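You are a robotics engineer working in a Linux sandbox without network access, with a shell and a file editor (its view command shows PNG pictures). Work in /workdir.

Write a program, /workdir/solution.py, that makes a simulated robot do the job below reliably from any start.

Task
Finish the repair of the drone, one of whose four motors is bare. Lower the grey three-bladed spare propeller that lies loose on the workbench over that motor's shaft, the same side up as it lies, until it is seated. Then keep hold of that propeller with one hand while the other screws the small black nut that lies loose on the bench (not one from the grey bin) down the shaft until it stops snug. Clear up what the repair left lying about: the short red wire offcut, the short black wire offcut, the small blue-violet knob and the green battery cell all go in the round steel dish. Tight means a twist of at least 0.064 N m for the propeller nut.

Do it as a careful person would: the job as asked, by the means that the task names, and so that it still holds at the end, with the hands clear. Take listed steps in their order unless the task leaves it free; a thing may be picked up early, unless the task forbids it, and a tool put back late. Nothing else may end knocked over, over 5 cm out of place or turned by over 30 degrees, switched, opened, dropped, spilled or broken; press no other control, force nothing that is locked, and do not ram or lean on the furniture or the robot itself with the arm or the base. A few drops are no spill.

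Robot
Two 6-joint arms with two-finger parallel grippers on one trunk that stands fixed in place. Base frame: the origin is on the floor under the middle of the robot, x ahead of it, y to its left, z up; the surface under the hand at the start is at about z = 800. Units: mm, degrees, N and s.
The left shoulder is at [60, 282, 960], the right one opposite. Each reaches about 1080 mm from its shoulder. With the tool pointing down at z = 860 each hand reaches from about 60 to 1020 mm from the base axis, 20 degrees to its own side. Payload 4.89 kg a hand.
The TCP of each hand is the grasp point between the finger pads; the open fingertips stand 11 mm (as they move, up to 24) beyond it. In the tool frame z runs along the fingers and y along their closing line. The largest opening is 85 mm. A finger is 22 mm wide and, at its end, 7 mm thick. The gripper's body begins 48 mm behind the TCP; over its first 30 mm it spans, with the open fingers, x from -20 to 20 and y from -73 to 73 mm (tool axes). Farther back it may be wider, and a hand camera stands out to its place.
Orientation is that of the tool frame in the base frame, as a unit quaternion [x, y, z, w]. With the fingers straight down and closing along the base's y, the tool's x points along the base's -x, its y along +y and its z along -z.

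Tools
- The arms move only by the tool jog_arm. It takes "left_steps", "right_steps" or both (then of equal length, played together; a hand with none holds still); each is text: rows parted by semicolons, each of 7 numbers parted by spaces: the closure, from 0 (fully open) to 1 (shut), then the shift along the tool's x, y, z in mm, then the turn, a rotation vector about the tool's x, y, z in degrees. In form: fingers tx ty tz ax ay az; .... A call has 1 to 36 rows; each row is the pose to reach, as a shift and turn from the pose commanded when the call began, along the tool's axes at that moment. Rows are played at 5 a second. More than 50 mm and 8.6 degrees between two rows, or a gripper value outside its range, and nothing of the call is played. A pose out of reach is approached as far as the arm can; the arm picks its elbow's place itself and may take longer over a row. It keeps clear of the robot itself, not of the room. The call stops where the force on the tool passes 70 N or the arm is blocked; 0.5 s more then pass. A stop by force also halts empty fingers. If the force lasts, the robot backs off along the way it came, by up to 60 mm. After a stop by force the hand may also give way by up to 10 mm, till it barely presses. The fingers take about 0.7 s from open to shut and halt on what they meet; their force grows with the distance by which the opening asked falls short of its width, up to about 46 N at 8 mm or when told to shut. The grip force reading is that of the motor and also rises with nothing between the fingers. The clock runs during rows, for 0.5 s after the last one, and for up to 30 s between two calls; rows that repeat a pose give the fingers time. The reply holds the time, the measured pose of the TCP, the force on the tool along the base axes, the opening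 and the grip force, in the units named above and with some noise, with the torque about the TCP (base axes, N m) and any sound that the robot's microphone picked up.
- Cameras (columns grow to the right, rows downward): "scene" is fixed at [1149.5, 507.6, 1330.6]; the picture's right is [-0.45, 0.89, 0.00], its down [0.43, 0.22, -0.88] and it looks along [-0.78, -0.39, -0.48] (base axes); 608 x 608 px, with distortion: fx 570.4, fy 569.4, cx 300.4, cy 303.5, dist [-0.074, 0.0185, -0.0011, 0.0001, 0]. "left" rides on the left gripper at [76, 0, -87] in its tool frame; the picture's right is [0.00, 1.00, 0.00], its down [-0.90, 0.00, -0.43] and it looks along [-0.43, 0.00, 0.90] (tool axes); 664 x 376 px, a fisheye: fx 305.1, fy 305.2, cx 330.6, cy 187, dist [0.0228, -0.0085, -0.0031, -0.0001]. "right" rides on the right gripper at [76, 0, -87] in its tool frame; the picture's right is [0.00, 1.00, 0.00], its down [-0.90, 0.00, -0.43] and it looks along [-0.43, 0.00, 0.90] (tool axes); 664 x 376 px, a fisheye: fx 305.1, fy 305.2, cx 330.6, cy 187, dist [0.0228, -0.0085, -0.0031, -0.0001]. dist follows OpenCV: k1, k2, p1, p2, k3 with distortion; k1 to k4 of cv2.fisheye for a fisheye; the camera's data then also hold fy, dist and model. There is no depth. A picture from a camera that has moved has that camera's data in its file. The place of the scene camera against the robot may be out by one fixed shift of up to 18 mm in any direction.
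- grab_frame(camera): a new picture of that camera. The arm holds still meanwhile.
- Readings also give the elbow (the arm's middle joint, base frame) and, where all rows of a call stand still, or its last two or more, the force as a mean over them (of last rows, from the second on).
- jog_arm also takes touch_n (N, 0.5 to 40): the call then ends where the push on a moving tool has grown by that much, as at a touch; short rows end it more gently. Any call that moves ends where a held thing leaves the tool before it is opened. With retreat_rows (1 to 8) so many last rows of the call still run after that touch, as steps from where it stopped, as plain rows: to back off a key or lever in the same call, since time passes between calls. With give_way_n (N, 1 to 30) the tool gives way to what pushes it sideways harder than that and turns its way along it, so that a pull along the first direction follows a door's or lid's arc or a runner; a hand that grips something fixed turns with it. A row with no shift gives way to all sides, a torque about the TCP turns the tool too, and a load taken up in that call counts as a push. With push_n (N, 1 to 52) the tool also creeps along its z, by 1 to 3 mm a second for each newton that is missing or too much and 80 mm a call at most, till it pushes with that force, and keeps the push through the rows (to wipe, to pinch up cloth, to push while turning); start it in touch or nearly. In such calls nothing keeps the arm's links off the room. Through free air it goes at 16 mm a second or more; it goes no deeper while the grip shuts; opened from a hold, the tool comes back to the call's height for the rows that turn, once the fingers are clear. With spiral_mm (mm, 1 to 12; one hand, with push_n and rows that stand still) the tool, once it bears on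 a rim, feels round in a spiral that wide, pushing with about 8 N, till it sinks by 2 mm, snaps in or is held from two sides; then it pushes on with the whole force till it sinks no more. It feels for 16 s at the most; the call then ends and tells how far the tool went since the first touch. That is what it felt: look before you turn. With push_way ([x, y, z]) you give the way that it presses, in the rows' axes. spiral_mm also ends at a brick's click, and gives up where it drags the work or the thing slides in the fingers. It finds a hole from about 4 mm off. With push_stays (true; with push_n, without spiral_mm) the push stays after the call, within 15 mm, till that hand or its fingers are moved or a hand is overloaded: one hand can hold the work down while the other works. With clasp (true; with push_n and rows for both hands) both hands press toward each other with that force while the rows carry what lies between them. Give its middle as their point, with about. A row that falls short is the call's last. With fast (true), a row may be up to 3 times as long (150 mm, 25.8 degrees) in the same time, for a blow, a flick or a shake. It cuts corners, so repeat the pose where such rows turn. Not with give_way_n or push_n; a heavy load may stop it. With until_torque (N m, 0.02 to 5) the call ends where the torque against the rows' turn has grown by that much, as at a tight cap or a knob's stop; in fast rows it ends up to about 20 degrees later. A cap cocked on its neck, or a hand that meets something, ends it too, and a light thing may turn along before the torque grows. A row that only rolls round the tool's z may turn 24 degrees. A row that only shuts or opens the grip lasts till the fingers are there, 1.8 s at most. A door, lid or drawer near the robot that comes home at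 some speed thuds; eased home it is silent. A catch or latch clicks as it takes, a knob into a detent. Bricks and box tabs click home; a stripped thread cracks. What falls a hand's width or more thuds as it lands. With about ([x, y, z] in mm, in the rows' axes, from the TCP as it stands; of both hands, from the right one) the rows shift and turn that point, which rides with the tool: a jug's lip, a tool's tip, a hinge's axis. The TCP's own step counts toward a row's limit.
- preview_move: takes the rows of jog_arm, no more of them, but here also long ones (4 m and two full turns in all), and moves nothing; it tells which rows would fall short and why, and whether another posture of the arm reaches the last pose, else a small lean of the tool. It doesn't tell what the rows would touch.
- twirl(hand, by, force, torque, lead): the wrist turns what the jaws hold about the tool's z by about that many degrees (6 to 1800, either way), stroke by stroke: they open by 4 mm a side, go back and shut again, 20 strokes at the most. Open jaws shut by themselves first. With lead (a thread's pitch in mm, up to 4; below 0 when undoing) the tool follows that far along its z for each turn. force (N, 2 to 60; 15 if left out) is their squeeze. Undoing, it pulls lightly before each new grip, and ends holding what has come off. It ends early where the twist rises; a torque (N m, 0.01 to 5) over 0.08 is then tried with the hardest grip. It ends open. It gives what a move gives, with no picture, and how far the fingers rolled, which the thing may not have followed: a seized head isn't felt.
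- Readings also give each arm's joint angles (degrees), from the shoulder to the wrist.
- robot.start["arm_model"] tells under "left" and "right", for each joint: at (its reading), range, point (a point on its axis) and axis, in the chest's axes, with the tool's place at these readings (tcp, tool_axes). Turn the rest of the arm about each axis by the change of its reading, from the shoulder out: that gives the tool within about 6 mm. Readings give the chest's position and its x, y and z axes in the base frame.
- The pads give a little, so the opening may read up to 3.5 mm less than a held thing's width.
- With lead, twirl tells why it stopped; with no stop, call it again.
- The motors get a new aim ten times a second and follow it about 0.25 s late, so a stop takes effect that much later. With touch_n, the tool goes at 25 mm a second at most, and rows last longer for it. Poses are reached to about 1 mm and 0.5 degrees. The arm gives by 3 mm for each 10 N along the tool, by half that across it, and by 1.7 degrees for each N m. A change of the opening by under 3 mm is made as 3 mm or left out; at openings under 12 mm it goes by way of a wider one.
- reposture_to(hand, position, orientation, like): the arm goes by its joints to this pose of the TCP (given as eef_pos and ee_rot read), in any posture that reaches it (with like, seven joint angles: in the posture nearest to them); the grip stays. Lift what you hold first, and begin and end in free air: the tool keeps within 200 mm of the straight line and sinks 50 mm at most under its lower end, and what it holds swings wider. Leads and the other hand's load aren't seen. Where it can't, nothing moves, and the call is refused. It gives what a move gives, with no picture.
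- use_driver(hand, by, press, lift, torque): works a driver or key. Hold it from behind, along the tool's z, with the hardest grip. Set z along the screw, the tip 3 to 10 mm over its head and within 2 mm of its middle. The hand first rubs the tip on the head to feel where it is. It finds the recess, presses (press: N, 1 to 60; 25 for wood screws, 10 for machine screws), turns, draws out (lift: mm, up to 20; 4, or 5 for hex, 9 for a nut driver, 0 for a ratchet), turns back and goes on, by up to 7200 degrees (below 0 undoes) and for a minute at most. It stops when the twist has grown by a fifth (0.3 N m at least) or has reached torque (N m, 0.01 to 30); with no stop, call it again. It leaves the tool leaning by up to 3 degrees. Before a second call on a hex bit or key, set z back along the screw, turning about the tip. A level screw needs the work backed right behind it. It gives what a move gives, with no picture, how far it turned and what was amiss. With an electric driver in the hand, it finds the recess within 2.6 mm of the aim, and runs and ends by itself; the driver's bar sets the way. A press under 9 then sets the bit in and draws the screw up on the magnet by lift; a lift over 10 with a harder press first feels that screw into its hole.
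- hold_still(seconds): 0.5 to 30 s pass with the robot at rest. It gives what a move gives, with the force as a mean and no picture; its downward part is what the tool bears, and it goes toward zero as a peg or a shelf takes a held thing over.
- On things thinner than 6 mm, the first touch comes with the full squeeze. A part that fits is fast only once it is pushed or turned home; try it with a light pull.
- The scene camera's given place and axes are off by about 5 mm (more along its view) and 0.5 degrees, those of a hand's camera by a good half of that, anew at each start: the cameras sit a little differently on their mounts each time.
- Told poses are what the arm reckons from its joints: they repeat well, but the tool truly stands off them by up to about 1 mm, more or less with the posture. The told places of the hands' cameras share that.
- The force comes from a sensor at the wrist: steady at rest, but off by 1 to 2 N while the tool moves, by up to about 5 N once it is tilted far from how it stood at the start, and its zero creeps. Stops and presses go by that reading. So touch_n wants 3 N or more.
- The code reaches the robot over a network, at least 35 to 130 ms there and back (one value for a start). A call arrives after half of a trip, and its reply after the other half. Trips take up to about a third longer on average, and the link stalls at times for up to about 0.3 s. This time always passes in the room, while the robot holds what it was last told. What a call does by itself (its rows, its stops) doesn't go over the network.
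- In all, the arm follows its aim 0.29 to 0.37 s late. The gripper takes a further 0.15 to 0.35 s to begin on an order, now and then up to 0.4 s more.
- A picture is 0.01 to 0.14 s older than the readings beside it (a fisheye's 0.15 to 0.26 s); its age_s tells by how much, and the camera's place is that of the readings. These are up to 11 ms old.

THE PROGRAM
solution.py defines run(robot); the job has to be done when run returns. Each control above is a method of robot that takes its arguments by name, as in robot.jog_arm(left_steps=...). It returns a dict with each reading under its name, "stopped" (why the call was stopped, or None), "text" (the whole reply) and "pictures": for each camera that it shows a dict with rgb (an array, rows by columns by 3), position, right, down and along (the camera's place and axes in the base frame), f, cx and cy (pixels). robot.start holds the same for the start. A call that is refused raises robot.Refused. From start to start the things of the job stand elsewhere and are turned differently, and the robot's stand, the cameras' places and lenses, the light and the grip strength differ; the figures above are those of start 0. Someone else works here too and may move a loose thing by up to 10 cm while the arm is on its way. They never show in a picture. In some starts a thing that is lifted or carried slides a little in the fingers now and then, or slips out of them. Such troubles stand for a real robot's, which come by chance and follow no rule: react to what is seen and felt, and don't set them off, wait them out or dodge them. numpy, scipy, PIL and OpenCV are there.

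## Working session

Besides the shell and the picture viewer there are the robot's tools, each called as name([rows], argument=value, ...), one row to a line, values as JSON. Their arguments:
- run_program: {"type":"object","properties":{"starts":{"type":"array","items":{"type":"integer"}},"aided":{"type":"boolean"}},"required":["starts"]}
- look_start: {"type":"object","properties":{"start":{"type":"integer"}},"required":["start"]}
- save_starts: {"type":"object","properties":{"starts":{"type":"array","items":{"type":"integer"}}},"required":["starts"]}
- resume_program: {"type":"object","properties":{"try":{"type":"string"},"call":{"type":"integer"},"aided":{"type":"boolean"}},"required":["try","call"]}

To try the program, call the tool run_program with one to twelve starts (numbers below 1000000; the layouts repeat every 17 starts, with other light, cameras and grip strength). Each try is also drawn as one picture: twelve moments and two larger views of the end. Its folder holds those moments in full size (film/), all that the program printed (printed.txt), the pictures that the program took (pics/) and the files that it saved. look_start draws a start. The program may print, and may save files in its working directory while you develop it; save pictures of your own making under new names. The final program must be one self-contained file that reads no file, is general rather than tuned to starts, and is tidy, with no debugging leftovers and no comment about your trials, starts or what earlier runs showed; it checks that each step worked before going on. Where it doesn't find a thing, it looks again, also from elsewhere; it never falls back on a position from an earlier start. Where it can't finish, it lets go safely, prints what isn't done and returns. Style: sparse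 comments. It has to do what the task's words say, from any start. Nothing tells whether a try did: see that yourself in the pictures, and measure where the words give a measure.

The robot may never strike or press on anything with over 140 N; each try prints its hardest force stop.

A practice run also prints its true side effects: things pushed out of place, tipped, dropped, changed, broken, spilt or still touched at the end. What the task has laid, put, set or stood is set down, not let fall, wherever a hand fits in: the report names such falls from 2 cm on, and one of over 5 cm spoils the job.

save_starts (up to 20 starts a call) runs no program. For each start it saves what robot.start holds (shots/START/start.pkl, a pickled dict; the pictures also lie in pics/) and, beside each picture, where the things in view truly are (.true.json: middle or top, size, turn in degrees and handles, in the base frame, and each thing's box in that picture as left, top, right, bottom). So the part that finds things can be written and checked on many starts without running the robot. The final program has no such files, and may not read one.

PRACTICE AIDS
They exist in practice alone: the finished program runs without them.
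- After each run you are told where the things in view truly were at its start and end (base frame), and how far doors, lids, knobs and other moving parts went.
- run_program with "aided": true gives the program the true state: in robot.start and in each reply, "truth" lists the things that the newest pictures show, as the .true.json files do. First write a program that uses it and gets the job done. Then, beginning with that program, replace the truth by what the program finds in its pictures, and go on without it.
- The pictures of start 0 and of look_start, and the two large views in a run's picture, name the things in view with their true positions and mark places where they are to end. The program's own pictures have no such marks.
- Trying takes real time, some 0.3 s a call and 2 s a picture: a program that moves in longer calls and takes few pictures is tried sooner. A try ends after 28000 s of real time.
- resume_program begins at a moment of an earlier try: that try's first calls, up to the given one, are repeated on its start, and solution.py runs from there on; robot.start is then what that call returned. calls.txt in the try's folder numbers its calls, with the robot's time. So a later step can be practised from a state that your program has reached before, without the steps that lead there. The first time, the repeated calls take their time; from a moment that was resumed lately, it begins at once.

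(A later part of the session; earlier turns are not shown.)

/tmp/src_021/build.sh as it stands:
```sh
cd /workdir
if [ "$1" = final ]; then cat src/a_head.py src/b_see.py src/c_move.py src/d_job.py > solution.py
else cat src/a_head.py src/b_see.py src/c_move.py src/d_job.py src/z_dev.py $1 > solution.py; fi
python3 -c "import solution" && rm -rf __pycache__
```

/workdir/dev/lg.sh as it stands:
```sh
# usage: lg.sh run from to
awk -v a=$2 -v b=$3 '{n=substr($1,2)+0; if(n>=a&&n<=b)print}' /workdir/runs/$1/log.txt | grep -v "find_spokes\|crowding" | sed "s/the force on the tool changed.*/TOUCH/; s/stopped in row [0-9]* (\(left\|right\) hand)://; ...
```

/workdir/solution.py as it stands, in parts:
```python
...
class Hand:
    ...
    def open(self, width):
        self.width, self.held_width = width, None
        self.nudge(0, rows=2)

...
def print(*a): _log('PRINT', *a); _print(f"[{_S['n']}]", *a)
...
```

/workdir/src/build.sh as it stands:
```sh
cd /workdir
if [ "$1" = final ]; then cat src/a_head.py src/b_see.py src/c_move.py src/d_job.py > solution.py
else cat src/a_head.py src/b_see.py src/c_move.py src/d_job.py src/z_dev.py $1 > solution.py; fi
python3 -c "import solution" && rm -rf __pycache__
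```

run_program(starts=[112,113,114], aided=true)

```text
start 112: the program ran to its end; ended at 484 s after 277 calls; force stops 0; side effects: none; picture: runs/032_start112/film.png
truly, at the start (base frame, mm): drone motor middle [752.0, 27.0, 859.0], turned to 0.0 degrees (shut 0.0, open 360.0); clockwise spare propeller middle [382.0, 385.0, 805.0], turned -139.0 degrees; lithium cell middle [300.0, -107.0, 809.0], turned -94.0 degrees; steel parts dish middle [409.0, -256.0, 815.0], turned -71.0 degrees; control knob middle [415.0, -110.0, 810.0], turned 25.0 degrees; wire offcut middle [508.0, -18.0, 802.0], turned -84.0 degrees; wire offcut middle [570.0, -207.0, 802.0], turned 47.0 degrees; pitch stick middle [688.0, 314.0, 861.0], turned to 0.0 degrees (shut -28.0, open 28.0); deep kit box catch middle [635.0, -304.0, 854.0], turned to 90.0 degrees (shut 0.0, open 90.0); deep kit box catch middle [601.0, -385.0, 854.0], turned to 90.0 degrees (shut 0.0, open 90.0); servo plug middle [616.0, -388.0, 857.0], turned 167.0 degrees; radio power switch middle [684.0, 364.0, 846.0], slid to -0.0 (shut 0.0, open 8.0); propeller nut middle [701.0, -160.0, 879.0], turned 180.0 degrees; throttle stick middle [676.0, 406.0, 858.0], turned to -28.0 degrees (shut -28.0, open 28.0); anticlockwise propeller middle [692.0, -147.0, 873.0], turned 180.0 degrees; joystick module middle [662.0, -344.0, 851.0], turned 67.0 degrees
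truly, at the end (base frame, mm): drone motor middle [752.0, 27.0, 859.0], turned to 89.3 degrees (shut 0.0, open 360.0); clockwise spare propeller middle [744.0, 13.0, 873.0], turned -54.0 degrees; lithium cell middle [300.0, -107.0, 809.0], turned -94.0 degrees; steel parts dish middle [409.0, -256.0, 815.0], turned -71.0 degrees; control knob middle [415.0, -110.0, 810.0], turned 25.0 degrees; wire offcut middle [508.0, -18.0, 802.0], turned -84.0 degrees; wire offcut middle [570.0, -207.0, 802.0], turned 47.0 degrees; test probe middle [706.0, 115.0, 805.0], turned 177.0 degrees; quadcopter drone middle [850.0, -98.0, 858.0], turned 166.0 degrees; propeller nut middle [701.0, -160.0, 879.0], turned -180.0 degrees; drone battery plug middle [811.0, -167.0, 897.0], turned 166.0 degrees; test probe middle [716.0, 171.0, 805.0], turned 174.0 degrees; anticlockwise propeller middle [692.0, -147.0, 873.0], turned -180.0 degrees; black battery lead middle [823.0, -168.0, 915.0]; drone motor middle [701.0, -160.0, 859.0], turned to -0.0 degrees (shut 0.0, open 360.0); brown power lead middle [816.0, -155.0, 855.0]
truly, parts that move: drone motor turns from 0 (shut) to 360 (open) degrees: 0 at the start, 0 to 89.9 on the way, 89.3 at the end; pitch stick turns from -28 (shut) to 28 (open) degrees: 0 at the start, 0 to 0 on the way, 0 at the end; deep kit box catch turns from 0 (shut) to 90 (open) degrees: 90 at the start, 90 to 90 on the way, 90 at the end; deep kit box catch turns from 0 (shut) to 90 (open) degrees: 90 at the start, 90 to 90 on the way, 90 at the end; radio power switch slides from 0 (shut) to 8 (open) mm: -0 at the start, -0 to -0 on the way, -0 at the end; throttle stick turns from -28 (shut) to 28 (open) degrees: -28 at the start, -28 to -28 on the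 way, -28 at the end; deep kit box catch turns from 0 (shut) to 90 (open) degrees: 90 at the start, 90 to 90 on the way, 90 at the end; supply power button slides from 0 (shut) to 3 (open) mm: -0 at the start, -0 to -0 on the way, -0 at the end
[60] fit the propeller: it slipped out of the fingers
[89] fit the propeller: it slipped out of the fingers
[118] fit the propeller: it slipped out of the fingers
[146] fit the propeller: it slipped out of the fingers
[176] fit the propeller: it slipped out of the fingers
[210] fit the propeller: it slipped out of the fingers
[277] real clock 484.3

start 113: the program ran to its end; ended at 526 s after 288 calls; force stops 0; side effects: none; picture: runs/032_start113/film.png
truly, at the start (base frame, mm): drone motor middle [752.0, 27.0, 859.0], turned to 0.0 degrees (shut 0.0, open 360.0); clockwise spare propeller middle [366.0, 348.0, 805.0], turned 151.0 degrees; lithium cell middle [427.0, -88.0, 809.0], turned -58.0 degrees; steel parts dish middle [498.0, -249.0, 815.0], turned -178.0 degrees; control knob middle [609.0, -26.0, 810.0], turned -72.0 degrees; wire offcut middle [570.0, 58.0, 802.0], turned -172.0 degrees; wire offcut middle [654.0, -70.0, 802.0], turned -86.0 degrees; propeller nut middle [701.0, -160.0, 879.0], turned 180.0 degrees; masking tape middle [490.0, 170.0, 812.0], turned 180.0 degrees; anticlockwise propeller middle [692.0, -147.0, 873.0], turned 180.0 degrees; deep kit box catch middle [635.0, -304.0, 854.0], turned to 90.0 degrees (shut 0.0, open 90.0); drone motor middle [701.0, -160.0, 859.0], turned to -0.0 degrees (shut 0.0, open 360.0); glass fuse middle [596.0, 250.0, 802.0], turned -90.0 degrees; black battery lead middle [823.0, -168.0, 915.0]; red battery lead middle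 [826.0, -175.0, 913.0]; drone battery plug middle [811.0, -167.0, 897.0], turned 166.0 degrees
truly, at the end (base frame, mm): drone motor middle [752.0, 28.0, 859.0], turned to 409.6 degrees (shut 0.0, open 360.0); clockwise spare propeller middle [756.0, 13.0, 871.0], turned -142.0 degrees; lithium cell middle [427.0, -88.0, 809.0], turned -58.0 degrees; steel parts dish middle [498.0, -249.0, 815.0], turned -178.0 degrees; control knob middle [609.0, -26.0, 810.0], turned -72.0 degrees; wire offcut middle [570.0, 58.0, 802.0], turned -172.0 degrees; wire offcut middle [654.0, -70.0, 802.0], turned -86.0 degrees; test probe middle [706.0, 115.0, 805.0], turned 177.0 degrees; quadcopter drone middle [850.0, -97.0, 858.0], turned 165.0 degrees; test probe middle [716.0, 171.0, 805.0], turned 174.0 degrees; propeller nut middle [700.0, -159.0, 879.0], turned 180.0 degrees; anticlockwise propeller middle [692.0, -146.0, 873.0], turned 180.0 degrees; drone battery plug middle [811.0, -166.0, 897.0], turned 166.0 degrees; black battery lead middle [822.0, -167.0, 915.0]; drone power socket middle [811.0, -166.0, 885.0], turned 166.0 degrees; drone motor middle [700.0, -159.0, 859.0], turned to -0.0 degrees (shut 0.0, open 360.0)
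truly, parts that move: drone motor turns from 0 (shut) to 360 (open) degrees: 0 at the start, 0 to 291.6 on the way, 291.3 at the end; deep kit box catch turns from 0 (shut) to 90 (open) degrees: 90 at the start, 90 to 90 on the way, 90 at the end; drone motor turns from 0 (shut) to 360 (open) degrees: -0 at the start, -0 to -0 on the way, -0 at the end; drone motor turns from 0 (shut) to 360 (open) degrees: 0 at the start, 0 to 409.6 on the way, 409.6 at the end; pitch stick turns from -28 (shut) to 28 (open) degrees: 0 at the start, 0 to 0 on the way, 0 at the end; radio power switch slides from 0 (shut) to 8 (open) mm: -0 at the start, -0 to -0 on the way, -0 at the end; deep kit box catch turns from 0 (shut) to 90 (open) degrees: 90 at the start, 90 to 90 on the way, 90 at the end; supply power button slides from 0 (shut) to 3 (open) mm: -0 at the start, -0 to -0 on the way, -0 at the end
[59] fit the propeller: it slipped out of the fingers
[89] fit the propeller: it slipped out of the fingers
[119] fit the propeller: it slipped out of the fingers
[148] fit the propeller: it slipped out of the fingers
[179] fit the propeller: it slipped out of the fingers
[209] fit the propeller: it slipped out of the fingers
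[288] The propeller is on the shaft, but was not heard to snap home.
[288] real clock 526.2

start 114: the program ran to its end; ended at 446 s after 257 calls; force stops 0; side effects: none; picture: runs/032_start114/film.png
truly, at the start (base frame, mm): drone motor middle [702.0, 27.0, 859.0], turned to 0.0 degrees (shut 0.0, open 360.0); clockwise spare propeller middle [372.0, 435.0, 805.0], turned 158.0 degrees; lithium cell middle [309.0, -16.0, 809.0], turned -27.0 degrees; steel parts dish middle [396.0, -252.0, 815.0], turned -165.0 degrees; control knob middle [474.0, -70.0, 810.0], turned 121.0 degrees; wire offcut middle [413.0, 20.0, 802.0], turned -130.0 degrees; wire offcut middle [533.0, -40.0, 802.0], turned 57.0 degrees; deep kit box catch middle [585.0, -304.0, 854.0], turned to 90.0 degrees (shut 0.0, open 90.0); propeller nut middle [651.0, -160.0, 879.0], turned 180.0 degrees; anticlockwise propeller middle [642.0, -147.0, 873.0], turned 180.0 degrees; joystick module middle [612.0, -344.0, 851.0], turned 67.0 degrees; drone motor middle [651.0, -160.0, 859.0], turned to -0.0 degrees (shut 0.0, open 360.0); thumb stick middle [625.0, -350.0, 851.0], turned to -0.0 degrees (shut -25.0, open 25.0); sensor board middle [631.0, -289.0, 833.0], turned -113.0 degrees; buzzer middle [655.0, -336.0, 846.0], turned 170.0 degrees; servo plug middle [566.0, -388.0, 857.0], turned 167.0 degrees
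truly, at the end (base frame, mm): drone motor middle [702.0, 27.0, 859.0], turned to 3.8 degrees (shut 0.0, open 360.0); clockwise spare propeller middle [695.0, 41.0, 873.0], turned -178.0 degrees; lithium cell middle [309.0, -16.0, 809.0], turned -27.0 degrees; steel parts dish middle [396.0, -252.0, 815.0], turned -165.0 degrees; control knob middle [474.0, -70.0, 810.0], turned 121.0 degrees; wire offcut middle [413.0, 20.0, 802.0], turned -130.0 degrees; wire offcut middle [533.0, -40.0, 802.0], turned 57.0 degrees; test probe middle [656.0, 115.0, 805.0], turned 177.0 degrees; quadcopter drone middle [800.0, -98.0, 858.0], turned 166.0 degrees; test probe middle [666.0, 171.0, 805.0], turned 174.0 degrees; propeller nut middle [651.0, -160.0, 879.0], turned 180.0 degrees; drone battery plug middle [761.0, -167.0, 897.0], turned 166.0 degrees; anticlockwise propeller middle [642.0, -147.0, 873.0], turned 180.0 degrees; black battery lead middle [773.0, -168.0, 915.0]; drone motor middle [651.0, -160.0, 859.0], turned to 0.0 degrees (shut 0.0, open 360.0); brown power lead middle [766.0, -155.0, 855.0]
truly, parts that move: drone motor turns from 0 (shut) to 360 (open) degrees: 0 at the start, -0.8 to 3.8 on the way, 3.8 at the end; deep kit box catch turns from 0 (shut) to 90 (open) degrees: 90 at the start, 90 to 90 on the way, 90 at the end; drone motor turns from 0 (shut) to 360 (open) degrees: -0 at the start, -0 to -0 on the way, 0 at the end; thumb stick turns from -25 (shut) to 25 (open) degrees: -0 at the start, -0 to -0 on the way, -0 at the end; drone motor turns from 0 (shut) to 360 (open) degrees: 0 at the start, 0 to 3.8 on the way, 3.8 at the end; deep kit box catch turns from 0 (shut) to 90 (open) degrees: 90 at the start, 90 to 90 on the way, 90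 at the end; servo horn turns from -90 (shut) to 90 (open) degrees: -0 at the start, -0 to -0 on the way, -0 at the end; deep kit box catch turns from 0 (shut) to 90 (open) degrees: 90 at the start, 90 to 90 on the way, 90 at the end
[60] fit the propeller: it slipped out of the fingers
[89] fit the propeller: it slipped out of the fingers
[122] fit the propeller: it slipped out of the fingers
[150] fit the propeller: it slipped out of the fingers
[179] fit the propeller: it slipped out of the fingers
[209] fit the propeller: it slipped out of the fingers
[257] real clock 445.5
```

```bash
cd /workdir; grep -h "TRUTH\|DROP" runs/032_start113/log.txt | grep -o "^\[[0-9]* [0-9]*s\]\|DROP.*\|('propeller', [0-9]*, [0-9-]*, 8[0-9]*, [-0-9.]*, [0-9]*)" | tr '\n' ' ' | cut -c1-1500; echo; sh dev/lg.sh 032_start113 222 290 190 | grep -v "op 8[45]\."; echo; sh dev/lg.sh 032_start112 240 280 190 | grep -v "op 8[45]\."
```

```text
[3 4s] ('propeller', 366, 348, 805, 151.0, 0) [5 7s] ('propeller', 692, -147, 873, 180.0, 0) [10 14s] [57 101s] DROP 0 [63 110s] ('propeller', 366, 348, 805, 155.0, 0) [87 155s] DROP 1 [93 163s] ('propeller', 364, 350, 805, 161.0, 0) [117 208s] DROP 2 [123 216s] ('propeller', 380, 334, 805, 170.0, 0) [146 262s] DROP 0 [153 271s] ('propeller', 379, 333, 805, 175.0, 0) [177 317s] DROP 1 [184 327s] ('propeller', 378, 332, 805, -179.0, 0) [207 370s] DROP 3 [213 378s] ('propeller', 417, 364, 805, 60.0, 180) [241 432s] ('propeller', 754, 58, 899, -136.0, 180) [250 462s] ('propeller', 754, 58, 899, -133.0, 179) [285 524s] ('propeller', 756, 13, 871, -142.0, 180) ('propeller', 692, -146, 873, 180.0, 0) 

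[222 395s] find_rotor () -> S([427.37 350.8  805.  ] a40 s0.47)
[226 402s] find_rotor () -> S([425.7  350.75 805.  ] a40 s0.52)
[226 402s] find_hub () -> S([428.82 350.47 808.  ] a0 s0.45)
[226 402s] find_hub () -> S([426.3  351.88 808.  ] a0 s0.31)
[226 402s] find_hub () -> S([425.73 348.82 808.  ] a0 s0.29)
[226 402s] agreed (propeller) -> S([426.95 350.39 808.  ] a40 s3.00)
[227 402s] roomiest () -> ([428.45 349.36 828.39],yaw-34/lean30)
[229 411s]   l  [449.4, 334.7, 871.8] F [0.2, 0.5, 0.6] op 25.9
[230 411s] find_hub () -> S([427.33 350.17 808.  ] a0 s0.54)
[231 414s]   l t8 [431.2, 347.7, 835.2] F [0.2, 0.5, 0.3] op 25.9
[232 416s]   l t8 [428.4, 348.5, 832.3] F [0.4, 0.5, 0.6] op 25.9
[233 417s]   l t8 [428.2, 349.4, 832.2] F [0.8, 0.3, 0.3] op 25.9
[234 418s]   l t6 [428.3, 349.7, 828.9] F [-0.7, 0.8, 2.6] op 25.9
[235 420s]   l  [428.2, 349.9, 828.6] F [0.6, 0.8, 0.4] op 14.9
[236 422s]   l  [428.4, 349.3, 863.6] F [0.1, 0.7, -0.2] op 14.9
[240 432s]   l  [747.6, 72.9, 922.9] F [-0.4, -0.4, -0.8] op 14.9
[241 432s] TRUTH [('propeller', 754, 58, 899, -136.0, 180)]
[241 432s] find_hub () -> S([747.31  73.09 902.31] a0 s0.75)
[241 432s] aim_hub () -> [-10.21   0.16  17.65]
[242 434s]   l  [751.9, 27.4, 920.5] F [-0.6, -0.4, -1.2] op 14.9
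[243 436s]   l t8 [752.0, 27.8, 915.6] F [-0.4, -0.6, -1.3] op 14.4
[244 439s]   l t6 [752.0, 27.5, 909.5] F [-0.4, -0.4, -0.2] op 14.4  TOUCH
[245 441s]   l {'push_n': 8} [752.0, 27.7, 909.4] F [-1.8, -0.4, 8.3] op 14.4
[246 458s]   l {'push_n': 8, 'spiral_mm': 3} [755.1, 27.6, 909.1] F [-1.8, 4.0, 6.1] op 14.4 the left tool went since the first touch: [3.0, -0.3, -0.2]
[247 459s]   l  [754.8, 25.5, 911.2] F [-0.5, 0.0, -1.7] op 14.4
[248 460s]   l  [754.5, 25.3, 922.5] F [-0.3, -0.4, -2.2] op 14.4
[248 460s] lower_onto_shaft () -> 0
[249 462s]   l  [747.7, 72.7, 922.9] F [-0.4, -0.7, -1.8] op 14.4
[250 462s] TRUTH [('propeller', 754, 58, 899, -133.0, 179)]
[250 462s] find_hub () -> S([746.88  73.28 902.51] a0 s0.72)
[250 462s] aim_hub () -> [-10.7    0.11  17.13]
[251 465s]   l  [753.0, 27.5, 919.5] F [-0.7, 0.0, -1.7] op 14.4
[252 466s]   l t8 [752.7, 27.3, 915.5] F [-0.5, 0.0, -1.5] op 14.4
[253 469s]   l t6 [752.7, 27.3, 909.1] F [-0.4, -0.2, -0.2] op 14.4  TOUCH
[254 471s]   l {'push_n': 8} [752.6, 27.4, 909.1] F [-1.7, -0.3, 8.1] op 14.4
[255 484s]   l {'push_n': 8, 'spiral_mm': 3} [751.3, 28.2, 893.4] F [-0.7, -0.6, -0.4] op 14.4 the left tool went since the first touch: [-1.1, 0.9, -15.5]  it sank and bears again, or is he
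[255 484s] lower_onto_shaft () -> 19.29
[256 485s]   l  [751.3, 28.3, 893.4] F [-1.2, -0.1, 4.5] op 14.4
[257 486s]   l  [751.3, 28.3, 893.4] F [-1.6, -0.3, 8.1] op 14.4
[258 487s]   l  [751.2, 28.3, 893.4] F [-2.5, -0.3, 13.5] op 14.4
[259 488s]   l  [751.2, 28.3, 893.4] F [-2.7, 0.2, 17.0] op 14.4
[260 490s]   l  [751.2, 28.4, 893.4] F [-3.6, 0.2, 22.4] op 14.4
[261 491s]   l  [751.2, 28.4, 893.3] F [-4.2, 0.2, 25.8] op 14.4
[262 492s]   l  [751.7, 28.4, 892.9] F [-4.5, 0.1, 30.1] op 14.4
[263 493s]   l  [752.0, 28.2, 893.0] F [-1.1, -0.6, 4.4] op 14.4
[264 495s]   l  [752.0, 28.2, 893.0] F [-0.6, -0.6, -0.9] op 25.9
[268 503s]   l  [751.2, 28.7, 916.5] F [-0.2, 0.2, -0.1] op 7.9
[269 504s]   l t8 [751.5, 28.7, 911.7] F [0.0, 0.1, -0.3] op 7.9
[270 507s]   l t6 [750.9, 29.2, 898.6] F [-0.4, 0.5, 1.6] op 7.9
[271 508s]   l  [750.9, 29.2, 898.5] F [-1.4, 0.8, 5.7] op 7.9
[272 509s]   l  [750.9, 29.2, 898.4] F [-2.4, 1.8, 11.4] op 7.9
[273 510s]   l  [750.8, 29.2, 898.4] F [-3.1, 2.0, 15.1] op 7.9
[274 512s]   l  [750.8, 29.2, 898.3] F [-4.6, 2.4, 20.7] op 7.9
[275 513s]   l  [750.8, 29.2, 898.3] F [-5.3, 2.9, 24.5] op 7.9
[276 514s]   l  [750.7, 29.1, 898.2] F [-6.4, 3.6, 30.0] op 8.4
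[277 515s]   l  [750.7, 29.1, 898.2] F [-7.1, 3.8, 34.9] op 8.4
[278 516s]   l  [750.7, 29.1, 898.2] F [-8.2, 4.4, 39.2] op 8.4
[279 517s]   l  [750.7, 29.0, 898.1] F [-9.3, 4.8, 44.4] op 8.4
[280 518s]   l  [750.6, 29.0, 898.1] F [-10.2, 5.4, 48.4] op 8.9
[281 520s]   l  [751.0, 29.2, 898.4] F [-2.0, 1.2, 9.8] op 7.9
[285 524s] TRUTH [('propeller', 756, 13, 871, -142.0, 180), ('eller nut', 700, -159, 879, 180.0, 0), ('propeller', 692, -146, 873, 180.0, 0)]
[288 526s] find_rotor () -> S([745.94  20.95 873.  ] a74 s0.40)
[288 526s] find_shaft_top () -> S([748.51  21.69 884.5 ] a0 s0.17)
[288 526s] find_shaft_top () -> S([742.74  20.58 884.5 ] a0 s0.19)
[288 526s] PRINT The propeller is on the shaft, but was not heard to snap home.
[288 526s] attempt (fit the propeller,propeller) -> True
[288 526s] PRINT real clock 526.2

[240 423s] TRUTH [('propeller', 739, 59, 900, -55.0, 1)]
[240 423s] find_hub () -> S([747.31  72.9  902.89] a0 s0.72)
[240 423s] aim_hub () -> [-9.19 -0.22 18.38]
[241 426s]   l  [750.3, 28.1, 920.1] F [-1.8, -0.6, 1.7] op 13.2
[242 427s]   l t8 [750.4, 28.2, 916.1] F [-0.7, -0.9, 1.7] op 13.2
[243 430s]   l t6 [750.3, 28.2, 912.1] F [-1.1, -1.2, 2.3] op 13.2  TOUCH
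[244 432s]   l {'push_n': 8} [750.2, 28.3, 912.1] F [-1.9, -1.6, 7.2] op 13.2
[245 444s]   l {'push_n': 8, 'spiral_mm': 3} [751.0, 27.2, 897.8] F [-1.0, -0.9, 3.3] op 13.2 the left tool went since the first touch: [0.8, -1.1, -14.1]  it sank and bears again, or is hel
[245 444s] lower_onto_shaft () -> 15.21
[246 445s]   l  [751.1, 27.2, 897.7] F [-1.2, -0.9, 7.8] op 13.2
[247 446s]   l  [751.2, 27.2, 897.7] F [-1.6, -0.9, 10.9] op 13.2
[248 448s]   l  [751.2, 27.3, 897.6] F [-2.4, -0.6, 16.5] op 13.2
[249 449s]   l  [751.2, 27.4, 897.6] F [-3.3, -0.5, 19.7] op 13.2
[250 450s]   l  [751.2, 27.5, 897.5] F [-4.6, -0.2, 24.7] op 13.2
[251 451s]   l  [751.2, 27.5, 897.5] F [-5.5, 0.1, 28.3] op 13.2
[252 452s]   l  [751.2, 27.6, 897.4] F [-6.5, 0.3, 33.1] op 13.2
[253 453s]   l  [751.3, 27.5, 897.6] F [-2.1, -1.6, 9.1] op 12.8
[254 455s]   l  [751.2, 27.6, 897.6] F [-0.9, -1.3, 1.4] op 26.0
[258 463s]   l  [751.3, 26.6, 915.3] F [0.1, -0.4, 0.5] op 7.6
[259 464s]   l t8 [752.6, 27.1, 912.4] F [0.6, -0.8, 0.3] op 7.6
[260 465s]   l t8 [752.2, 25.7, 912.4] F [0.6, -0.3, 0.4] op 7.6
[261 466s]   l t8 [751.6, 26.4, 912.2] F [0.4, -0.8, 0.0] op 7.6
[262 469s]   l t6 [751.7, 26.4, 901.0] F [-0.5, -0.5, 3.8] op 7.6
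[263 470s]   l  [751.9, 26.1, 900.9] F [-1.2, 0.1, 10.0] op 7.6
[264 471s]   l  [751.8, 26.2, 900.8] F [-0.5, -1.0, 13.0] op 7.6
[265 472s]   l  [751.9, 25.9, 900.7] F [-3.1, 0.7, 18.9] op 7.6
[266 474s]   l  [751.9, 26.0, 900.6] F [-2.2, 0.1, 22.6] op 7.6
[267 475s]   l  [751.9, 26.0, 900.5] F [-3.5, 0.2, 27.8] op 7.6
[268 476s]   l  [751.9, 25.9, 900.5] F [-4.2, 0.5, 31.6] op 8.0
[269 477s]   l  [751.2, 26.0, 899.2] F [-6.7, 1.9, 35.0] op 8.0 heard: snap
[270 478s]   l  [751.4, 25.9, 899.6] F [-0.9, 0.5, 6.6] op 7.6
[274 482s] TRUTH [('propeller', 744, 13, 873, -54.0, 0), ('eller nut', 701, -160, 879, -180.0, 0), ('propeller', 692, -147, 873, -180.0, 0)]
[277 484s] find_rotor () -> S([752.03  27.26 873.  ] a86 s0.44)
[277 484s] find_shaft_top () -> S([751.97  27.08 884.5 ] a0 s0.54)
[277 484s] find_shaft_top () -> S([751.42  26.85 884.5 ] a0 s0.57)
[277 484s] attempt (fit the propeller,propeller) -> True
[277 484s] PRINT real clock 484.3
```

```bash
cd /workdir; sh src/build.sh final; python3 -m pyflakes solution.py 2>&1 | head; awk 'length>120{print FILENAME":"FNR": "length}' solution.py; wc -l solution.py; python3 - <<'E'
import ast,re
s=open('solution.py').read(); t=ast.parse(s)
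names=set()
for n in ast.walk(t):
    if isinstance(n,(ast.FunctionDef,ast.ClassDef)): names.add(n.name)
for n in t.body:
    if isinstance(n,ast.Assign):
        for x in n.targets:
            if isinstance(x,ast.Name): names.add(x.id)
for n in ast.walk(t):
    if isinstance(n,ast.Attribute) and isinstance(n.ctx,ast.Store): names.add(n.attr)
print([n for n in names if len(re.findall(r'\b'+n+r'\b',s))<2])
for f in ast.walk(t):
    if isinstance(f,ast.FunctionDef):
        used={x.id for x in ast.walk(f) if isinstance(x,ast.Name) and isinstance(x.ctx,ast.Load)}
        st={x.id for x in ast.walk(f) if isinstance(x,ast.Name) and isinstance(x.ctx,ast.Store)}|{a.arg for a in f.args.args}
        if st-used-{'_','self'}: print(f.name,st-used)
E
grep -n "#" solution.py; grep -n "truth\|open(" solution.py | grep -v "hand.open\|self.open\|def open"
```

```text
python3.13: No module named pyflakes
1157 solution.py
[]
23:# alone: the least share of bare bench round the thing.
75:# ---------------------------------------------------------------- seeing
328:# ---------------------------------------------------------------- moving
542:# ---------------------------------------------------------------- the job
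552:# The opening to come with, the fingertips' height, the openings that mean a hold, and the ways to try.
562:# Where each leftover goes: x and y from the dish's middle, and the way it is to lie.
608:    # ------------------------------------------------------------ finding
702:    # ------------------------------------------------------------ keeping clear
729:    # ------------------------------------------------------------ picking up
770:    # ------------------------------------------------------------ the propeller
909:    # ------------------------------------------------------------ the nut
1039:    # ------------------------------------------------------------ clearing up
1115:    # ------------------------------------------------------------ the whole
```

```bash
cd /workdir; grep -n "twirl" runs/030_start102/calls.txt | cut -c1-300; sed -n 70,72p runs/030_start102/calls.txt | cut -c1-250
```

```text
130:130 263.4 s twirl
132:132 324.0 s twirl
134:134 359.6 s twirl
70 114.5 s jog_arm
71 115.5 s jog_arm
72 116.5 s jog_arm
```

run_program(starts=[200,201,202,203,204,205,206,207,208,209,210,211])

```text
start 200: the program ran to its end; ended at 623 s after 286 calls; force stops 0; side effects: none; picture: runs/033_start200/film.png
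truly, at the start (base frame, mm): drone motor middle [802.0, 27.0, 859.0], turned to 0.0 degrees (shut 0.0, open 360.0); clockwise spare propeller middle [514.0, 403.0, 805.0], turned -54.0 degrees; lithium cell middle [432.0, -88.0, 809.0], turned -129.0 degrees; steel parts dish middle [471.0, -312.0, 815.0], turned 11.0 degrees; control knob middle [572.0, -90.0, 810.0], turned 21.0 degrees; wire offcut middle [451.0, 18.0, 802.0], turned -137.0 degrees; wire offcut middle [647.0, -116.0, 802.0], turned -38.0 degrees; masking tape middle [540.0, 170.0, 812.0], turned 180.0 degrees; deep kit box catch middle [651.0, -385.0, 854.0], turned to 90.0 degrees (shut 0.0, open 90.0); deep kit box catch middle [685.0, -304.0, 854.0], turned to 90.0 degrees (shut 0.0, open 90.0); servo plug middle [666.0, -388.0, 857.0], turned 167.0 degrees; propeller nut middle [620.0, 0.0, 803.0], turned 180.0 degrees; pitch stick middle [738.0, 314.0, 861.0], turned to 0.0 degrees (shut -28.0, open 28.0); joystick module middle [712.0, -344.0, 851.0], turned 67.0 degrees; thumb stick middle [725.0, -350.0, 851.0], turned to -0.0 degrees (shut -25.0, open 25.0); propeller nut middle [751.0, -160.0, 879.0], turned 180.0 degrees
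truly, at the end (base frame, mm): drone motor middle [801.0, 28.0, 859.0], turned to -17.8 degrees (shut 0.0, open 360.0); clockwise spare propeller middle [793.0, 14.0, 873.0], turned -54.0 degrees; lithium cell middle [494.0, -312.0, 823.0], turned 0.0 degrees; steel parts dish middle [471.0, -312.0, 815.0], turned 11.0 degrees; control knob middle [442.0, -313.0, 824.0], turned -15.0 degrees; wire offcut middle [463.0, -290.0, 816.0], turned -74.0 degrees; wire offcut middle [466.0, -336.0, 816.0], turned 101.0 degrees; deep kit box catch middle [651.0, -385.0, 854.0], turned to 90.0 degrees (shut 0.0, open 90.0); servo plug middle [666.0, -388.0, 857.0], turned 167.0 degrees; voltage knob middle [533.0, -728.0, 884.0], turned to 0.0 degrees (shut 0.0, open 270.0); marker pen middle [380.0, -710.0, 809.0], turned -100.0 degrees; plastic cell tub middle [635.0, 575.0, 818.0], turned -176.0 degrees; output button middle [571.0, -679.0, 829.0], slid to -0.0 (shut 0.0, open 3.0); servo lead middle [713.0, -436.0, 863.0]; nut driver middle [480.0, 681.0, 812.0], turned -90.0 degrees; deep kit box catch middle [685.0, -304.0, 854.0], turned to 90.0 degrees (shut 0.0, open 90.0)
truly, parts that move: drone motor turns from 0 (shut) to 360 (open) degrees: 0 at the start, -18.2 to 0 on the way, -17.8 at the end; deep kit box catch turns from 0 (shut) to 90 (open) degrees: 90 at the start, 90 to 90 on the way, 90 at the end; deep kit box catch turns from 0 (shut) to 90 (open) degrees: 90 at the start, 90 to 90 on the way, 90 at the end; pitch stick turns from -28 (shut) to 28 (open) degrees: 0 at the start, 0 to 0 on the way, 0 at the end; thumb stick turns from -25 (shut) to 25 (open) degrees: -0 at the start, -0 to -0 on the way, -0 at the end; deep kit box catch turns from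 0 (shut) to 90 (open) degrees: 90 at the start, 90 to 90 on the way, 90 at the end; voltage knob turns from 0 (shut) to 270 (open) degrees: 0 at the start, 0 to 0 on the way, 0 at the end; supply power button slides from 0 (shut) to 3 (open) mm: -0 at the start, -0 to -0 on the way, -0 at the end
put the cell in the dish: it slipped out of the fingers

start 201: the program ran to its end; ended at 584 s after 272 calls; force stops 0; side effects: none; picture: runs/033_start201/film.png
truly, at the start (base frame, mm): drone motor middle [702.0, -23.0, 859.0], turned to 0.0 degrees (shut 0.0, open 360.0); clockwise spare propeller middle [452.0, 335.0, 805.0], turned -114.0 degrees; lithium cell middle [298.0, -173.0, 809.0], turned 155.0 degrees; steel parts dish middle [403.0, -358.0, 815.0], turned 127.0 degrees; control knob middle [508.0, -137.0, 810.0], turned 173.0 degrees; wire offcut middle [484.0, -47.0, 802.0], turned 75.0 degrees; wire offcut middle [562.0, -238.0, 802.0], turned 19.0 degrees; deep kit box catch middle [585.0, -354.0, 854.0], turned to 90.0 degrees (shut 0.0, open 90.0); propeller nut middle [651.0, -210.0, 879.0], turned 180.0 degrees; joystick module middle [612.0, -394.0, 851.0], turned 67.0 degrees; servo plug middle [566.0, -438.0, 857.0], turned 167.0 degrees; anticlockwise propeller middle [642.0, -197.0, 873.0], turned 180.0 degrees; deep kit box catch middle [551.0, -435.0, 854.0], turned to 90.0 degrees (shut 0.0, open 90.0); thumb stick middle [625.0, -400.0, 851.0], turned to -0.0 degrees (shut -25.0, open 25.0); buzzer middle [655.0, -386.0, 846.0], turned 170.0 degrees; drone motor middle [651.0, -210.0, 859.0], turned to -0.0 degrees (shut 0.0, open 360.0)
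truly, at the end (base frame, mm): drone motor middle [702.0, -22.0, 859.0], turned to 0.4 degrees (shut 0.0, open 360.0); clockwise spare propeller middle [718.0, -23.0, 873.0], turned 63.0 degrees; lithium cell middle [409.0, -359.0, 823.0], turned 0.0 degrees; steel parts dish middle [403.0, -358.0, 815.0], turned 127.0 degrees; control knob middle [375.0, -360.0, 824.0], turned 107.0 degrees; wire offcut middle [398.0, -336.0, 816.0], turned 78.0 degrees; wire offcut middle [394.0, -382.0, 816.0], turned -102.0 degrees; deep kit box catch middle [551.0, -435.0, 854.0], turned to 90.0 degrees (shut 0.0, open 90.0); servo plug middle [566.0, -438.0, 857.0], turned 167.0 degrees; servo lead middle [613.0, -486.0, 863.0]; deep kit box catch middle [585.0, -354.0, 854.0], turned to 90.0 degrees (shut 0.0, open 90.0); plastic cell tub middle [535.0, 525.0, 818.0], turned -176.0 degrees; joystick module middle [612.0, -394.0, 851.0], turned 67.0 degrees; servo horn middle [637.0, -491.0, 866.0], turned to -0.0 degrees (shut -90.0, open 90.0); thumb stick middle [625.0, -400.0, 851.0], turned to -0.0 degrees (shut -25.0, open 25.0); throttle stick middle [626.0, 356.0, 858.0], turned to -28.0 degrees (shut -28.0, open 28.0)
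truly, parts that move: drone motor turns from 0 (shut) to 360 (open) degrees: 0 at the start, -1.1 to 0.8 on the way, 0.2 at the end; deep kit box catch turns from 0 (shut) to 90 (open) degrees: 90 at the start, 90 to 90 on the way, 90 at the end; deep kit box catch turns from 0 (shut) to 90 (open) degrees: 90 at the start, 90 to 90 on the way, 90 at the end; thumb stick turns from -25 (shut) to 25 (open) degrees: -0 at the start, -0 to -0 on the way, -0 at the end; drone motor turns from 0 (shut) to 360 (open) degrees: -0 at the start, -0 to -0 on the way, 0 at the end; drone motor turns from 0 (shut) to 360 (open) degrees: 0 at the start, -0.6 to 0.4 on the way, 0.4 at the end; servo horn turns from -90 (shut) to 90 (open) degrees: -0 at the start, -0 to -0 on the way, -0 at the end; pitch stick turns from -28 (shut) to 28 (open) degrees: 0 at the start, 0 to 0 on the way, 0 at the end

start 202: the program ran to its end; ended at 600 s after 312 calls; force stops 0; side effects: none; picture: runs/033_start202/film.png
truly, at the start (base frame, mm): drone motor middle [702.0, 27.0, 859.0], turned to 0.0 degrees (shut 0.0, open 360.0); clockwise spare propeller middle [347.0, 356.0, 805.0], turned -95.0 degrees; lithium cell middle [320.0, -147.0, 809.0], turned -4.0 degrees; steel parts dish middle [447.0, -347.0, 815.0], turned -15.0 degrees; control knob middle [393.0, -155.0, 810.0], turned -54.0 degrees; wire offcut middle [500.0, -84.0, 802.0], turned 159.0 degrees; wire offcut middle [532.0, -199.0, 802.0], turned 89.0 degrees; deep kit box catch middle [585.0, -304.0, 854.0], turned to 90.0 degrees (shut 0.0, open 90.0); propeller nut middle [651.0, -160.0, 879.0], turned 180.0 degrees; joystick module middle [612.0, -344.0, 851.0], turned 67.0 degrees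; anticlockwise propeller middle [642.0, -147.0, 873.0], turned 180.0 degrees; servo plug middle [566.0, -388.0, 857.0], turned 167.0 degrees; deep kit box catch middle [551.0, -385.0, 854.0], turned to 90.0 degrees (shut 0.0, open 90.0); thumb stick middle [625.0, -350.0, 851.0], turned to -0.0 degrees (shut -25.0, open 25.0); masking tape middle [440.0, 170.0, 812.0], turned 180.0 degrees; pitch stick middle [638.0, 314.0, 861.0], turned to 0.0 degrees (shut -28.0, open 28.0)
truly, at the end (base frame, mm): drone motor middle [702.0, 27.0, 859.0], turned to 3.0 degrees (shut 0.0, open 360.0); clockwise spare propeller middle [694.0, 13.0, 873.0], turned -54.0 degrees; lithium cell middle [465.0, -347.0, 823.0], turned -180.0 degrees; steel parts dish middle [447.0, -347.0, 815.0], turned -15.0 degrees; control knob middle [417.0, -348.0, 824.0], turned -90.0 degrees; wire offcut middle [437.0, -325.0, 816.0], turned 100.0 degrees; wire offcut middle [440.0, -370.0, 816.0], turned 80.0 degrees; deep kit box catch middle [551.0, -385.0, 854.0], turned to 90.0 degrees (shut 0.0, open 90.0); servo plug middle [566.0, -388.0, 857.0], turned 167.0 degrees; servo lead middle [613.0, -436.0, 863.0]; deep kit box catch middle [585.0, -304.0, 854.0], turned to 90.0 degrees (shut 0.0, open 90.0); joystick module middle [612.0, -344.0, 851.0], turned 67.0 degrees; supply power button middle [490.0, -646.0, 829.0], slid to -0.0 (shut 0.0, open 3.0); servo middle [643.0, -439.0, 851.0], turned 173.0 degrees; thumb stick middle [625.0, -350.0, 851.0], turned to -0.0 degrees (shut -25.0, open 25.0); harness wire middle [637.0, -423.0, 840.0]
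truly, parts that move: drone motor turns from 0 (shut) to 360 (open) degrees: 0 at the start, 0 to 3 on the way, 3 at the end; deep kit box catch turns from 0 (shut) to 90 (open) degrees: 90 at the start, 90 to 90 on the way, 90 at the end; deep kit box catch turns from 0 (shut) to 90 (open) degrees: 90 at the start, 90 to 90 on the way, 90 at the end; thumb stick turns from -25 (shut) to 25 (open) degrees: -0 at the start, -0 to -0 on the way, -0 at the end; pitch stick turns from -28 (shut) to 28 (open) degrees: 0 at the start, 0 to 0 on the way, 0 at the end; servo horn turns from -90 (shut) to 90 (open) degrees: -0 at the start, -0 to -0 on the way, -0 at the end; supply power button slides from 0 (shut) to 3 (open) mm: -0 at the start, -0 to -0 on the way, -0 at the end; deep kit box catch turns from 0 (shut) to 90 (open) degrees: 90 at the start, 90 to 90 on the way, 90 at the end
put the red wire in the dish: it slipped out of the fingers
put the cell in the dish: the fingers did not close on it

start 203: the program ran to its end; ended at 853 s after 489 calls; force stops 0; side effects: nut fr tipped; picture: runs/033_start203/film.png
truly, at the start (base frame, mm): drone motor middle [752.0, 77.0, 859.0], turned to 0.0 degrees (shut 0.0, open 360.0); clockwise spare propeller middle [467.0, 433.0, 805.0], turned -83.0 degrees; lithium cell middle [410.0, -88.0, 809.0], turned -166.0 degrees; steel parts dish middle [444.0, -211.0, 815.0], turned 95.0 degrees; control knob middle [532.0, -61.0, 810.0], turned 159.0 degrees; wire offcut middle [470.0, 26.0, 802.0], turned 161.0 degrees; wire offcut middle [580.0, 9.0, 802.0], turned 168.0 degrees; pitch stick middle [688.0, 364.0, 861.0], turned to 0.0 degrees (shut -28.0, open 28.0); throttle stick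 middle [676.0, 456.0, 858.0], turned to -28.0 degrees (shut -28.0, open 28.0); arming switch middle [721.0, 472.0, 858.0], turned to -0.0 degrees (shut 0.0, open 40.0); radio power switch middle [684.0, 414.0, 846.0], slid to -0.0 (shut 0.0, open 8.0); radio transmitter middle [690.0, 410.0, 821.0], turned -90.0 degrees; deep kit box catch middle [635.0, -254.0, 854.0], turned to 90.0 degrees (shut 0.0, open 90.0); propeller nut middle [701.0, -110.0, 879.0], turned 180.0 degrees; anticlockwise propeller middle [692.0, -97.0, 873.0], turned 180.0 degrees; drone motor middle [701.0, -110.0, 859.0], turned to -0.0 degrees (shut 0.0, open 360.0)
truly, at the end (base frame, mm): drone motor middle [747.0, 79.0, 859.0], turned to -22.8 degrees (shut 0.0, open 360.0); clockwise spare propeller middle [763.0, 80.0, 873.0], turned 68.0 degrees; lithium cell middle [467.0, -212.0, 823.0], turned -180.0 degrees; steel parts dish middle [444.0, -211.0, 815.0], turned 95.0 degrees; control knob middle [414.0, -212.0, 824.0], turned 134.0 degrees; wire offcut middle [439.0, -189.0, 816.0], turned 79.0 degrees; wire offcut middle [436.0, -236.0, 816.0], turned -101.0 degrees; voltage knob middle [483.0, -678.0, 884.0], turned to 0.0 degrees (shut 0.0, open 270.0); supply power button middle [540.0, -596.0, 829.0], slid to -0.0 (shut 0.0, open 3.0); deep kit box catch middle [601.0, -335.0, 854.0], turned to 90.0 degrees (shut 0.0, open 90.0); servo plug middle [616.0, -338.0, 857.0], turned 167.0 degrees; output button middle [521.0, -629.0, 829.0], slid to -0.0 (shut 0.0, open 3.0); servo lead middle [663.0, -386.0, 863.0]; marker pen middle [330.0, -660.0, 809.0], turned -100.0 degrees; bench power supply middle [561.0, -670.0, 864.0], turned -120.0 degrees; throttle stick middle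 [676.0, 456.0, 858.0], turned to -28.0 degrees (shut -28.0, open 28.0)
truly, parts that move: drone motor turns from 0 (shut) to 360 (open) degrees: 0 at the start, 0 to 0.2 on the way, 0.2 at the end; pitch stick turns from -28 (shut) to 28 (open) degrees: 0 at the start, 0 to 0 on the way, 0 at the end; throttle stick turns from -28 (shut) to 28 (open) degrees: -28 at the start, -28 to -28 on the way, -28 at the end; arming switch turns from 0 (shut) to 40 (open) degrees: -0 at the start, -0 to -0 on the way, -0 at the end; radio power switch slides from 0 (shut) to 8 (open) mm: -0 at the start, -0 to -0 on the way, -0 at the end; deep kit box catch turns from 0 (shut) to 90 (open) degrees: 90 at the start, 90 to 90 on the way, 90 at the end; drone motor turns from 0 (shut) to 360 (open) degrees: -0 at the start, -0 to -0 on the way, 0 at the end; drone motor turns from 0 (shut) to 360 (open) degrees: 0 at the start, -27.3 to 0 on the way, -22.8 at the end
screw down the nut: the grip shut on nothing
screw down the nut: the grip shut on nothing
screw down the nut: the grip shut on nothing
screw down the nut: the grip shut on nothing
screw down the nut: the left hand did not get there (out of reach)
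getting clear: the left hand did not get there (out of reach)
screw down the nut: the left hand did not get there (out of reach)
getting clear: the left hand did not get there (out of reach)
screw down the nut: the left hand did not get there (out of reach)
getting clear: the left hand did not get there (out of reach)
screw down the nut: the left hand did not get there (out of reach)
getting clear: the left hand did not get there (out of reach)
NOT DONE: screw down the nut

start 204: the program ran to its end; ended at 552 s after 251 calls; force stops 0; side effects: none; picture: runs/033_start204/film.png
truly, at the start (base frame, mm): drone motor middle [752.0, 77.0, 859.0], turned to 0.0 degrees (shut 0.0, open 360.0); clockwise spare propeller middle [481.0, 427.0, 805.0], turned -15.0 degrees; lithium cell middle [319.0, -85.0, 809.0], turned 17.0 degrees; steel parts dish middle [481.0, -291.0, 815.0], turned -122.0 degrees; control knob middle [386.0, -76.0, 810.0], turned -37.0 degrees; wire offcut middle [436.0, 1.0, 802.0], turned -35.0 degrees; wire offcut middle [503.0, -39.0, 802.0], turned -57.0 degrees; deep kit box catch middle [635.0, -254.0, 854.0], turned to 90.0 degrees (shut 0.0, open 90.0); servo plug middle [616.0, -338.0, 857.0], turned 167.0 degrees; joystick module middle [662.0, -294.0, 851.0], turned 67.0 degrees; thumb stick middle [675.0, -300.0, 851.0], turned to -0.0 degrees (shut -25.0, open 25.0); deep kit box catch middle [601.0, -335.0, 854.0], turned to 90.0 degrees (shut 0.0, open 90.0); servo lead middle [663.0, -386.0, 863.0]; buzzer middle [706.0, -286.0, 846.0], turned 170.0 degrees; servo horn middle [687.0, -391.0, 866.0], turned to -0.0 degrees (shut -90.0, open 90.0); relay middle [705.0, -328.0, 846.0], turned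 170.0 degrees
truly, at the end (base frame, mm): drone motor middle [752.0, 77.0, 859.0], turned to 0.9 degrees (shut 0.0, open 360.0); clockwise spare propeller middle [743.0, 91.0, 873.0], turned -172.0 degrees; lithium cell middle [500.0, -292.0, 823.0], turned 0.0 degrees; steel parts dish middle [481.0, -291.0, 815.0], turned -122.0 degrees; control knob middle [453.0, -292.0, 824.0], turned -83.0 degrees; wire offcut middle [476.0, -270.0, 816.0], turned 79.0 degrees; wire offcut middle [476.0, -314.0, 816.0], turned 102.0 degrees; voltage knob middle [483.0, -678.0, 884.0], turned to 0.0 degrees (shut 0.0, open 270.0); supply power button middle [540.0, -596.0, 829.0], slid to -0.0 (shut 0.0, open 3.0); deep kit box catch middle [601.0, -335.0, 854.0], turned to 90.0 degrees (shut 0.0, open 90.0); servo plug middle [616.0, -338.0, 857.0], turned 167.0 degrees; output button middle [521.0, -629.0, 829.0], slid to -0.0 (shut 0.0, open 3.0); servo lead middle [663.0, -386.0, 863.0]; marker pen middle [330.0, -660.0, 809.0], turned -100.0 degrees; bench power supply middle [561.0, -670.0, 864.0], turned -120.0 degrees; throttle stick middle [676.0, 456.0, 858.0], turned to -28.0 degrees (shut -28.0, open 28.0)
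truly, parts that move: drone motor turns from 0 (shut) to 360 (open) degrees: 0 at the start, 0 to 1.8 on the way, 0.9 at the end; deep kit box catch turns from 0 (shut) to 90 (open) degrees: 90 at the start, 90 to 90 on the way, 90 at the end; thumb stick turns from -25 (shut) to 25 (open) degrees: -0 at the start, -0 to -0 on the way, -0 at the end; deep kit box catch turns from 0 (shut) to 90 (open) degrees: 90 at the start, 90 to 90 on the way, 90 at the end; servo horn turns from -90 (shut) to 90 (open) degrees: -0 at the start, -0 to -0 on the way, -0 at the end; pitch stick turns from -28 (shut) to 28 (open) degrees: 0 at the start, 0 to 0 on the way, 0 at the end; radio power switch slides from 0 (shut) to 8 (open) mm: -0 at the start, -0 to -0 on the way, -0 at the end; throttle stick turns from -28 (shut) to 28 (open) degrees: -28 at the start, -28 to -28 on the way, -28 at the end

start 205: the program ran to its end; ended at 586 s after 284 calls; force stops 0; side effects: none; picture: runs/033_start205/film.png
truly, at the start (base frame, mm): drone motor middle [802.0, 77.0, 859.0], turned to 0.0 degrees (shut 0.0, open 360.0); clockwise spare propeller middle [517.0, 402.0, 805.0], turned -157.0 degrees; lithium cell middle [494.0, -18.0, 809.0], turned -81.0 degrees; steel parts dish middle [538.0, -263.0, 815.0], turned -100.0 degrees; control knob middle [600.0, -68.0, 810.0], turned 84.0 degrees; wire offcut middle [565.0, 54.0, 802.0], turned -4.0 degrees; wire offcut middle [704.0, -142.0, 802.0], turned -95.0 degrees; deep kit box catch middle [685.0, -254.0, 854.0], turned to 90.0 degrees (shut 0.0, open 90.0); deep kit box catch middle [651.0, -335.0, 854.0], turned to 90.0 degrees (shut 0.0, open 90.0); servo plug middle [666.0, -338.0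, 857.0], turned 167.0 degrees; joystick module middle [712.0, -294.0, 851.0], turned 67.0 degrees; masking tape middle [540.0, 220.0, 812.0], turned 180.0 degrees; thumb stick middle [725.0, -300.0, 851.0], turned to -0.0 degrees (shut -25.0, open 25.0); sensor board middle [731.0, -239.0, 833.0], turned -113.0 degrees; servo lead middle [713.0, -386.0, 863.0]; buzzer middle [756.0, -286.0, 846.0], turned 170.0 degrees
truly, at the end (base frame, mm): drone motor middle [803.0, 78.0, 859.0], turned to -131.7 degrees (shut 0.0, open 360.0); clockwise spare propeller middle [795.0, 91.0, 873.0], turned -173.0 degrees; lithium cell middle [574.0, -264.0, 823.0], turned 0.0 degrees; steel parts dish middle [538.0, -263.0, 815.0], turned -100.0 degrees; control knob middle [508.0, -263.0, 824.0], turned 45.0 degrees; wire offcut middle [532.0, -240.0, 816.0], turned 78.0 degrees; wire offcut middle [529.0, -282.0, 816.0], turned -83.0 degrees; voltage knob middle [533.0, -678.0, 884.0], turned to 0.0 degrees (shut 0.0, open 270.0); marker pen middle [380.0, -660.0, 809.0], turned -100.0 degrees; supply power button middle [590.0, -596.0, 829.0], slid to -0.0 (shut 0.0, open 3.0); output button middle [571.0, -629.0, 829.0], slid to -0.0 (shut 0.0, open 3.0); deep kit box catch middle [651.0, -335.0, 854.0], turned to 90.0 degrees (shut 0.0, open 90.0); servo plug middle [666.0, -338.0, 857.0], turned 167.0 degrees; masking tape middle [540.0, 220.0, 812.0], turned 180.0 degrees; bench power supply middle [611.0, -671.0, 864.0], turned -120.0 degrees; servo lead middle [713.0, -386.0, 863.0]
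truly, parts that move: drone motor turns from 0 (shut) to 360 (open) degrees: 0 at the start, -131.7 to 0 on the way, -131.7 at the end; deep kit box catch turns from 0 (shut) to 90 (open) degrees: 90 at the start, 90 to 90 on the way, 90 at the end; deep kit box catch turns from 0 (shut) to 90 (open) degrees: 90 at the start, 90 to 90 on the way, 90 at the end; thumb stick turns from -25 (shut) to 25 (open) degrees: -0 at the start, -0 to -0 on the way, -0 at the end; pitch stick turns from -28 (shut) to 28 (open) degrees: 0 at the start, 0 to 0 on the way, 0 at the end; voltage knob turns from 0 (shut) to 270 (open) degrees: 0 at the start, 0 to 0 on the way, 0 at the end; supply power button slides from 0 (shut) to 3 (open) mm: -0 at the start, -0 to -0 on the way, -0 at the end; output button slides from 0 (shut) to 3 (open) mm: -0 at the start, -0 to -0 on the way, -0 at the end
put the knob in the dish: it has been moved

start 206: the program ran to its end; ended at 529 s after 262 calls; force stops 0; side effects: none; picture: runs/033_start206/film.png
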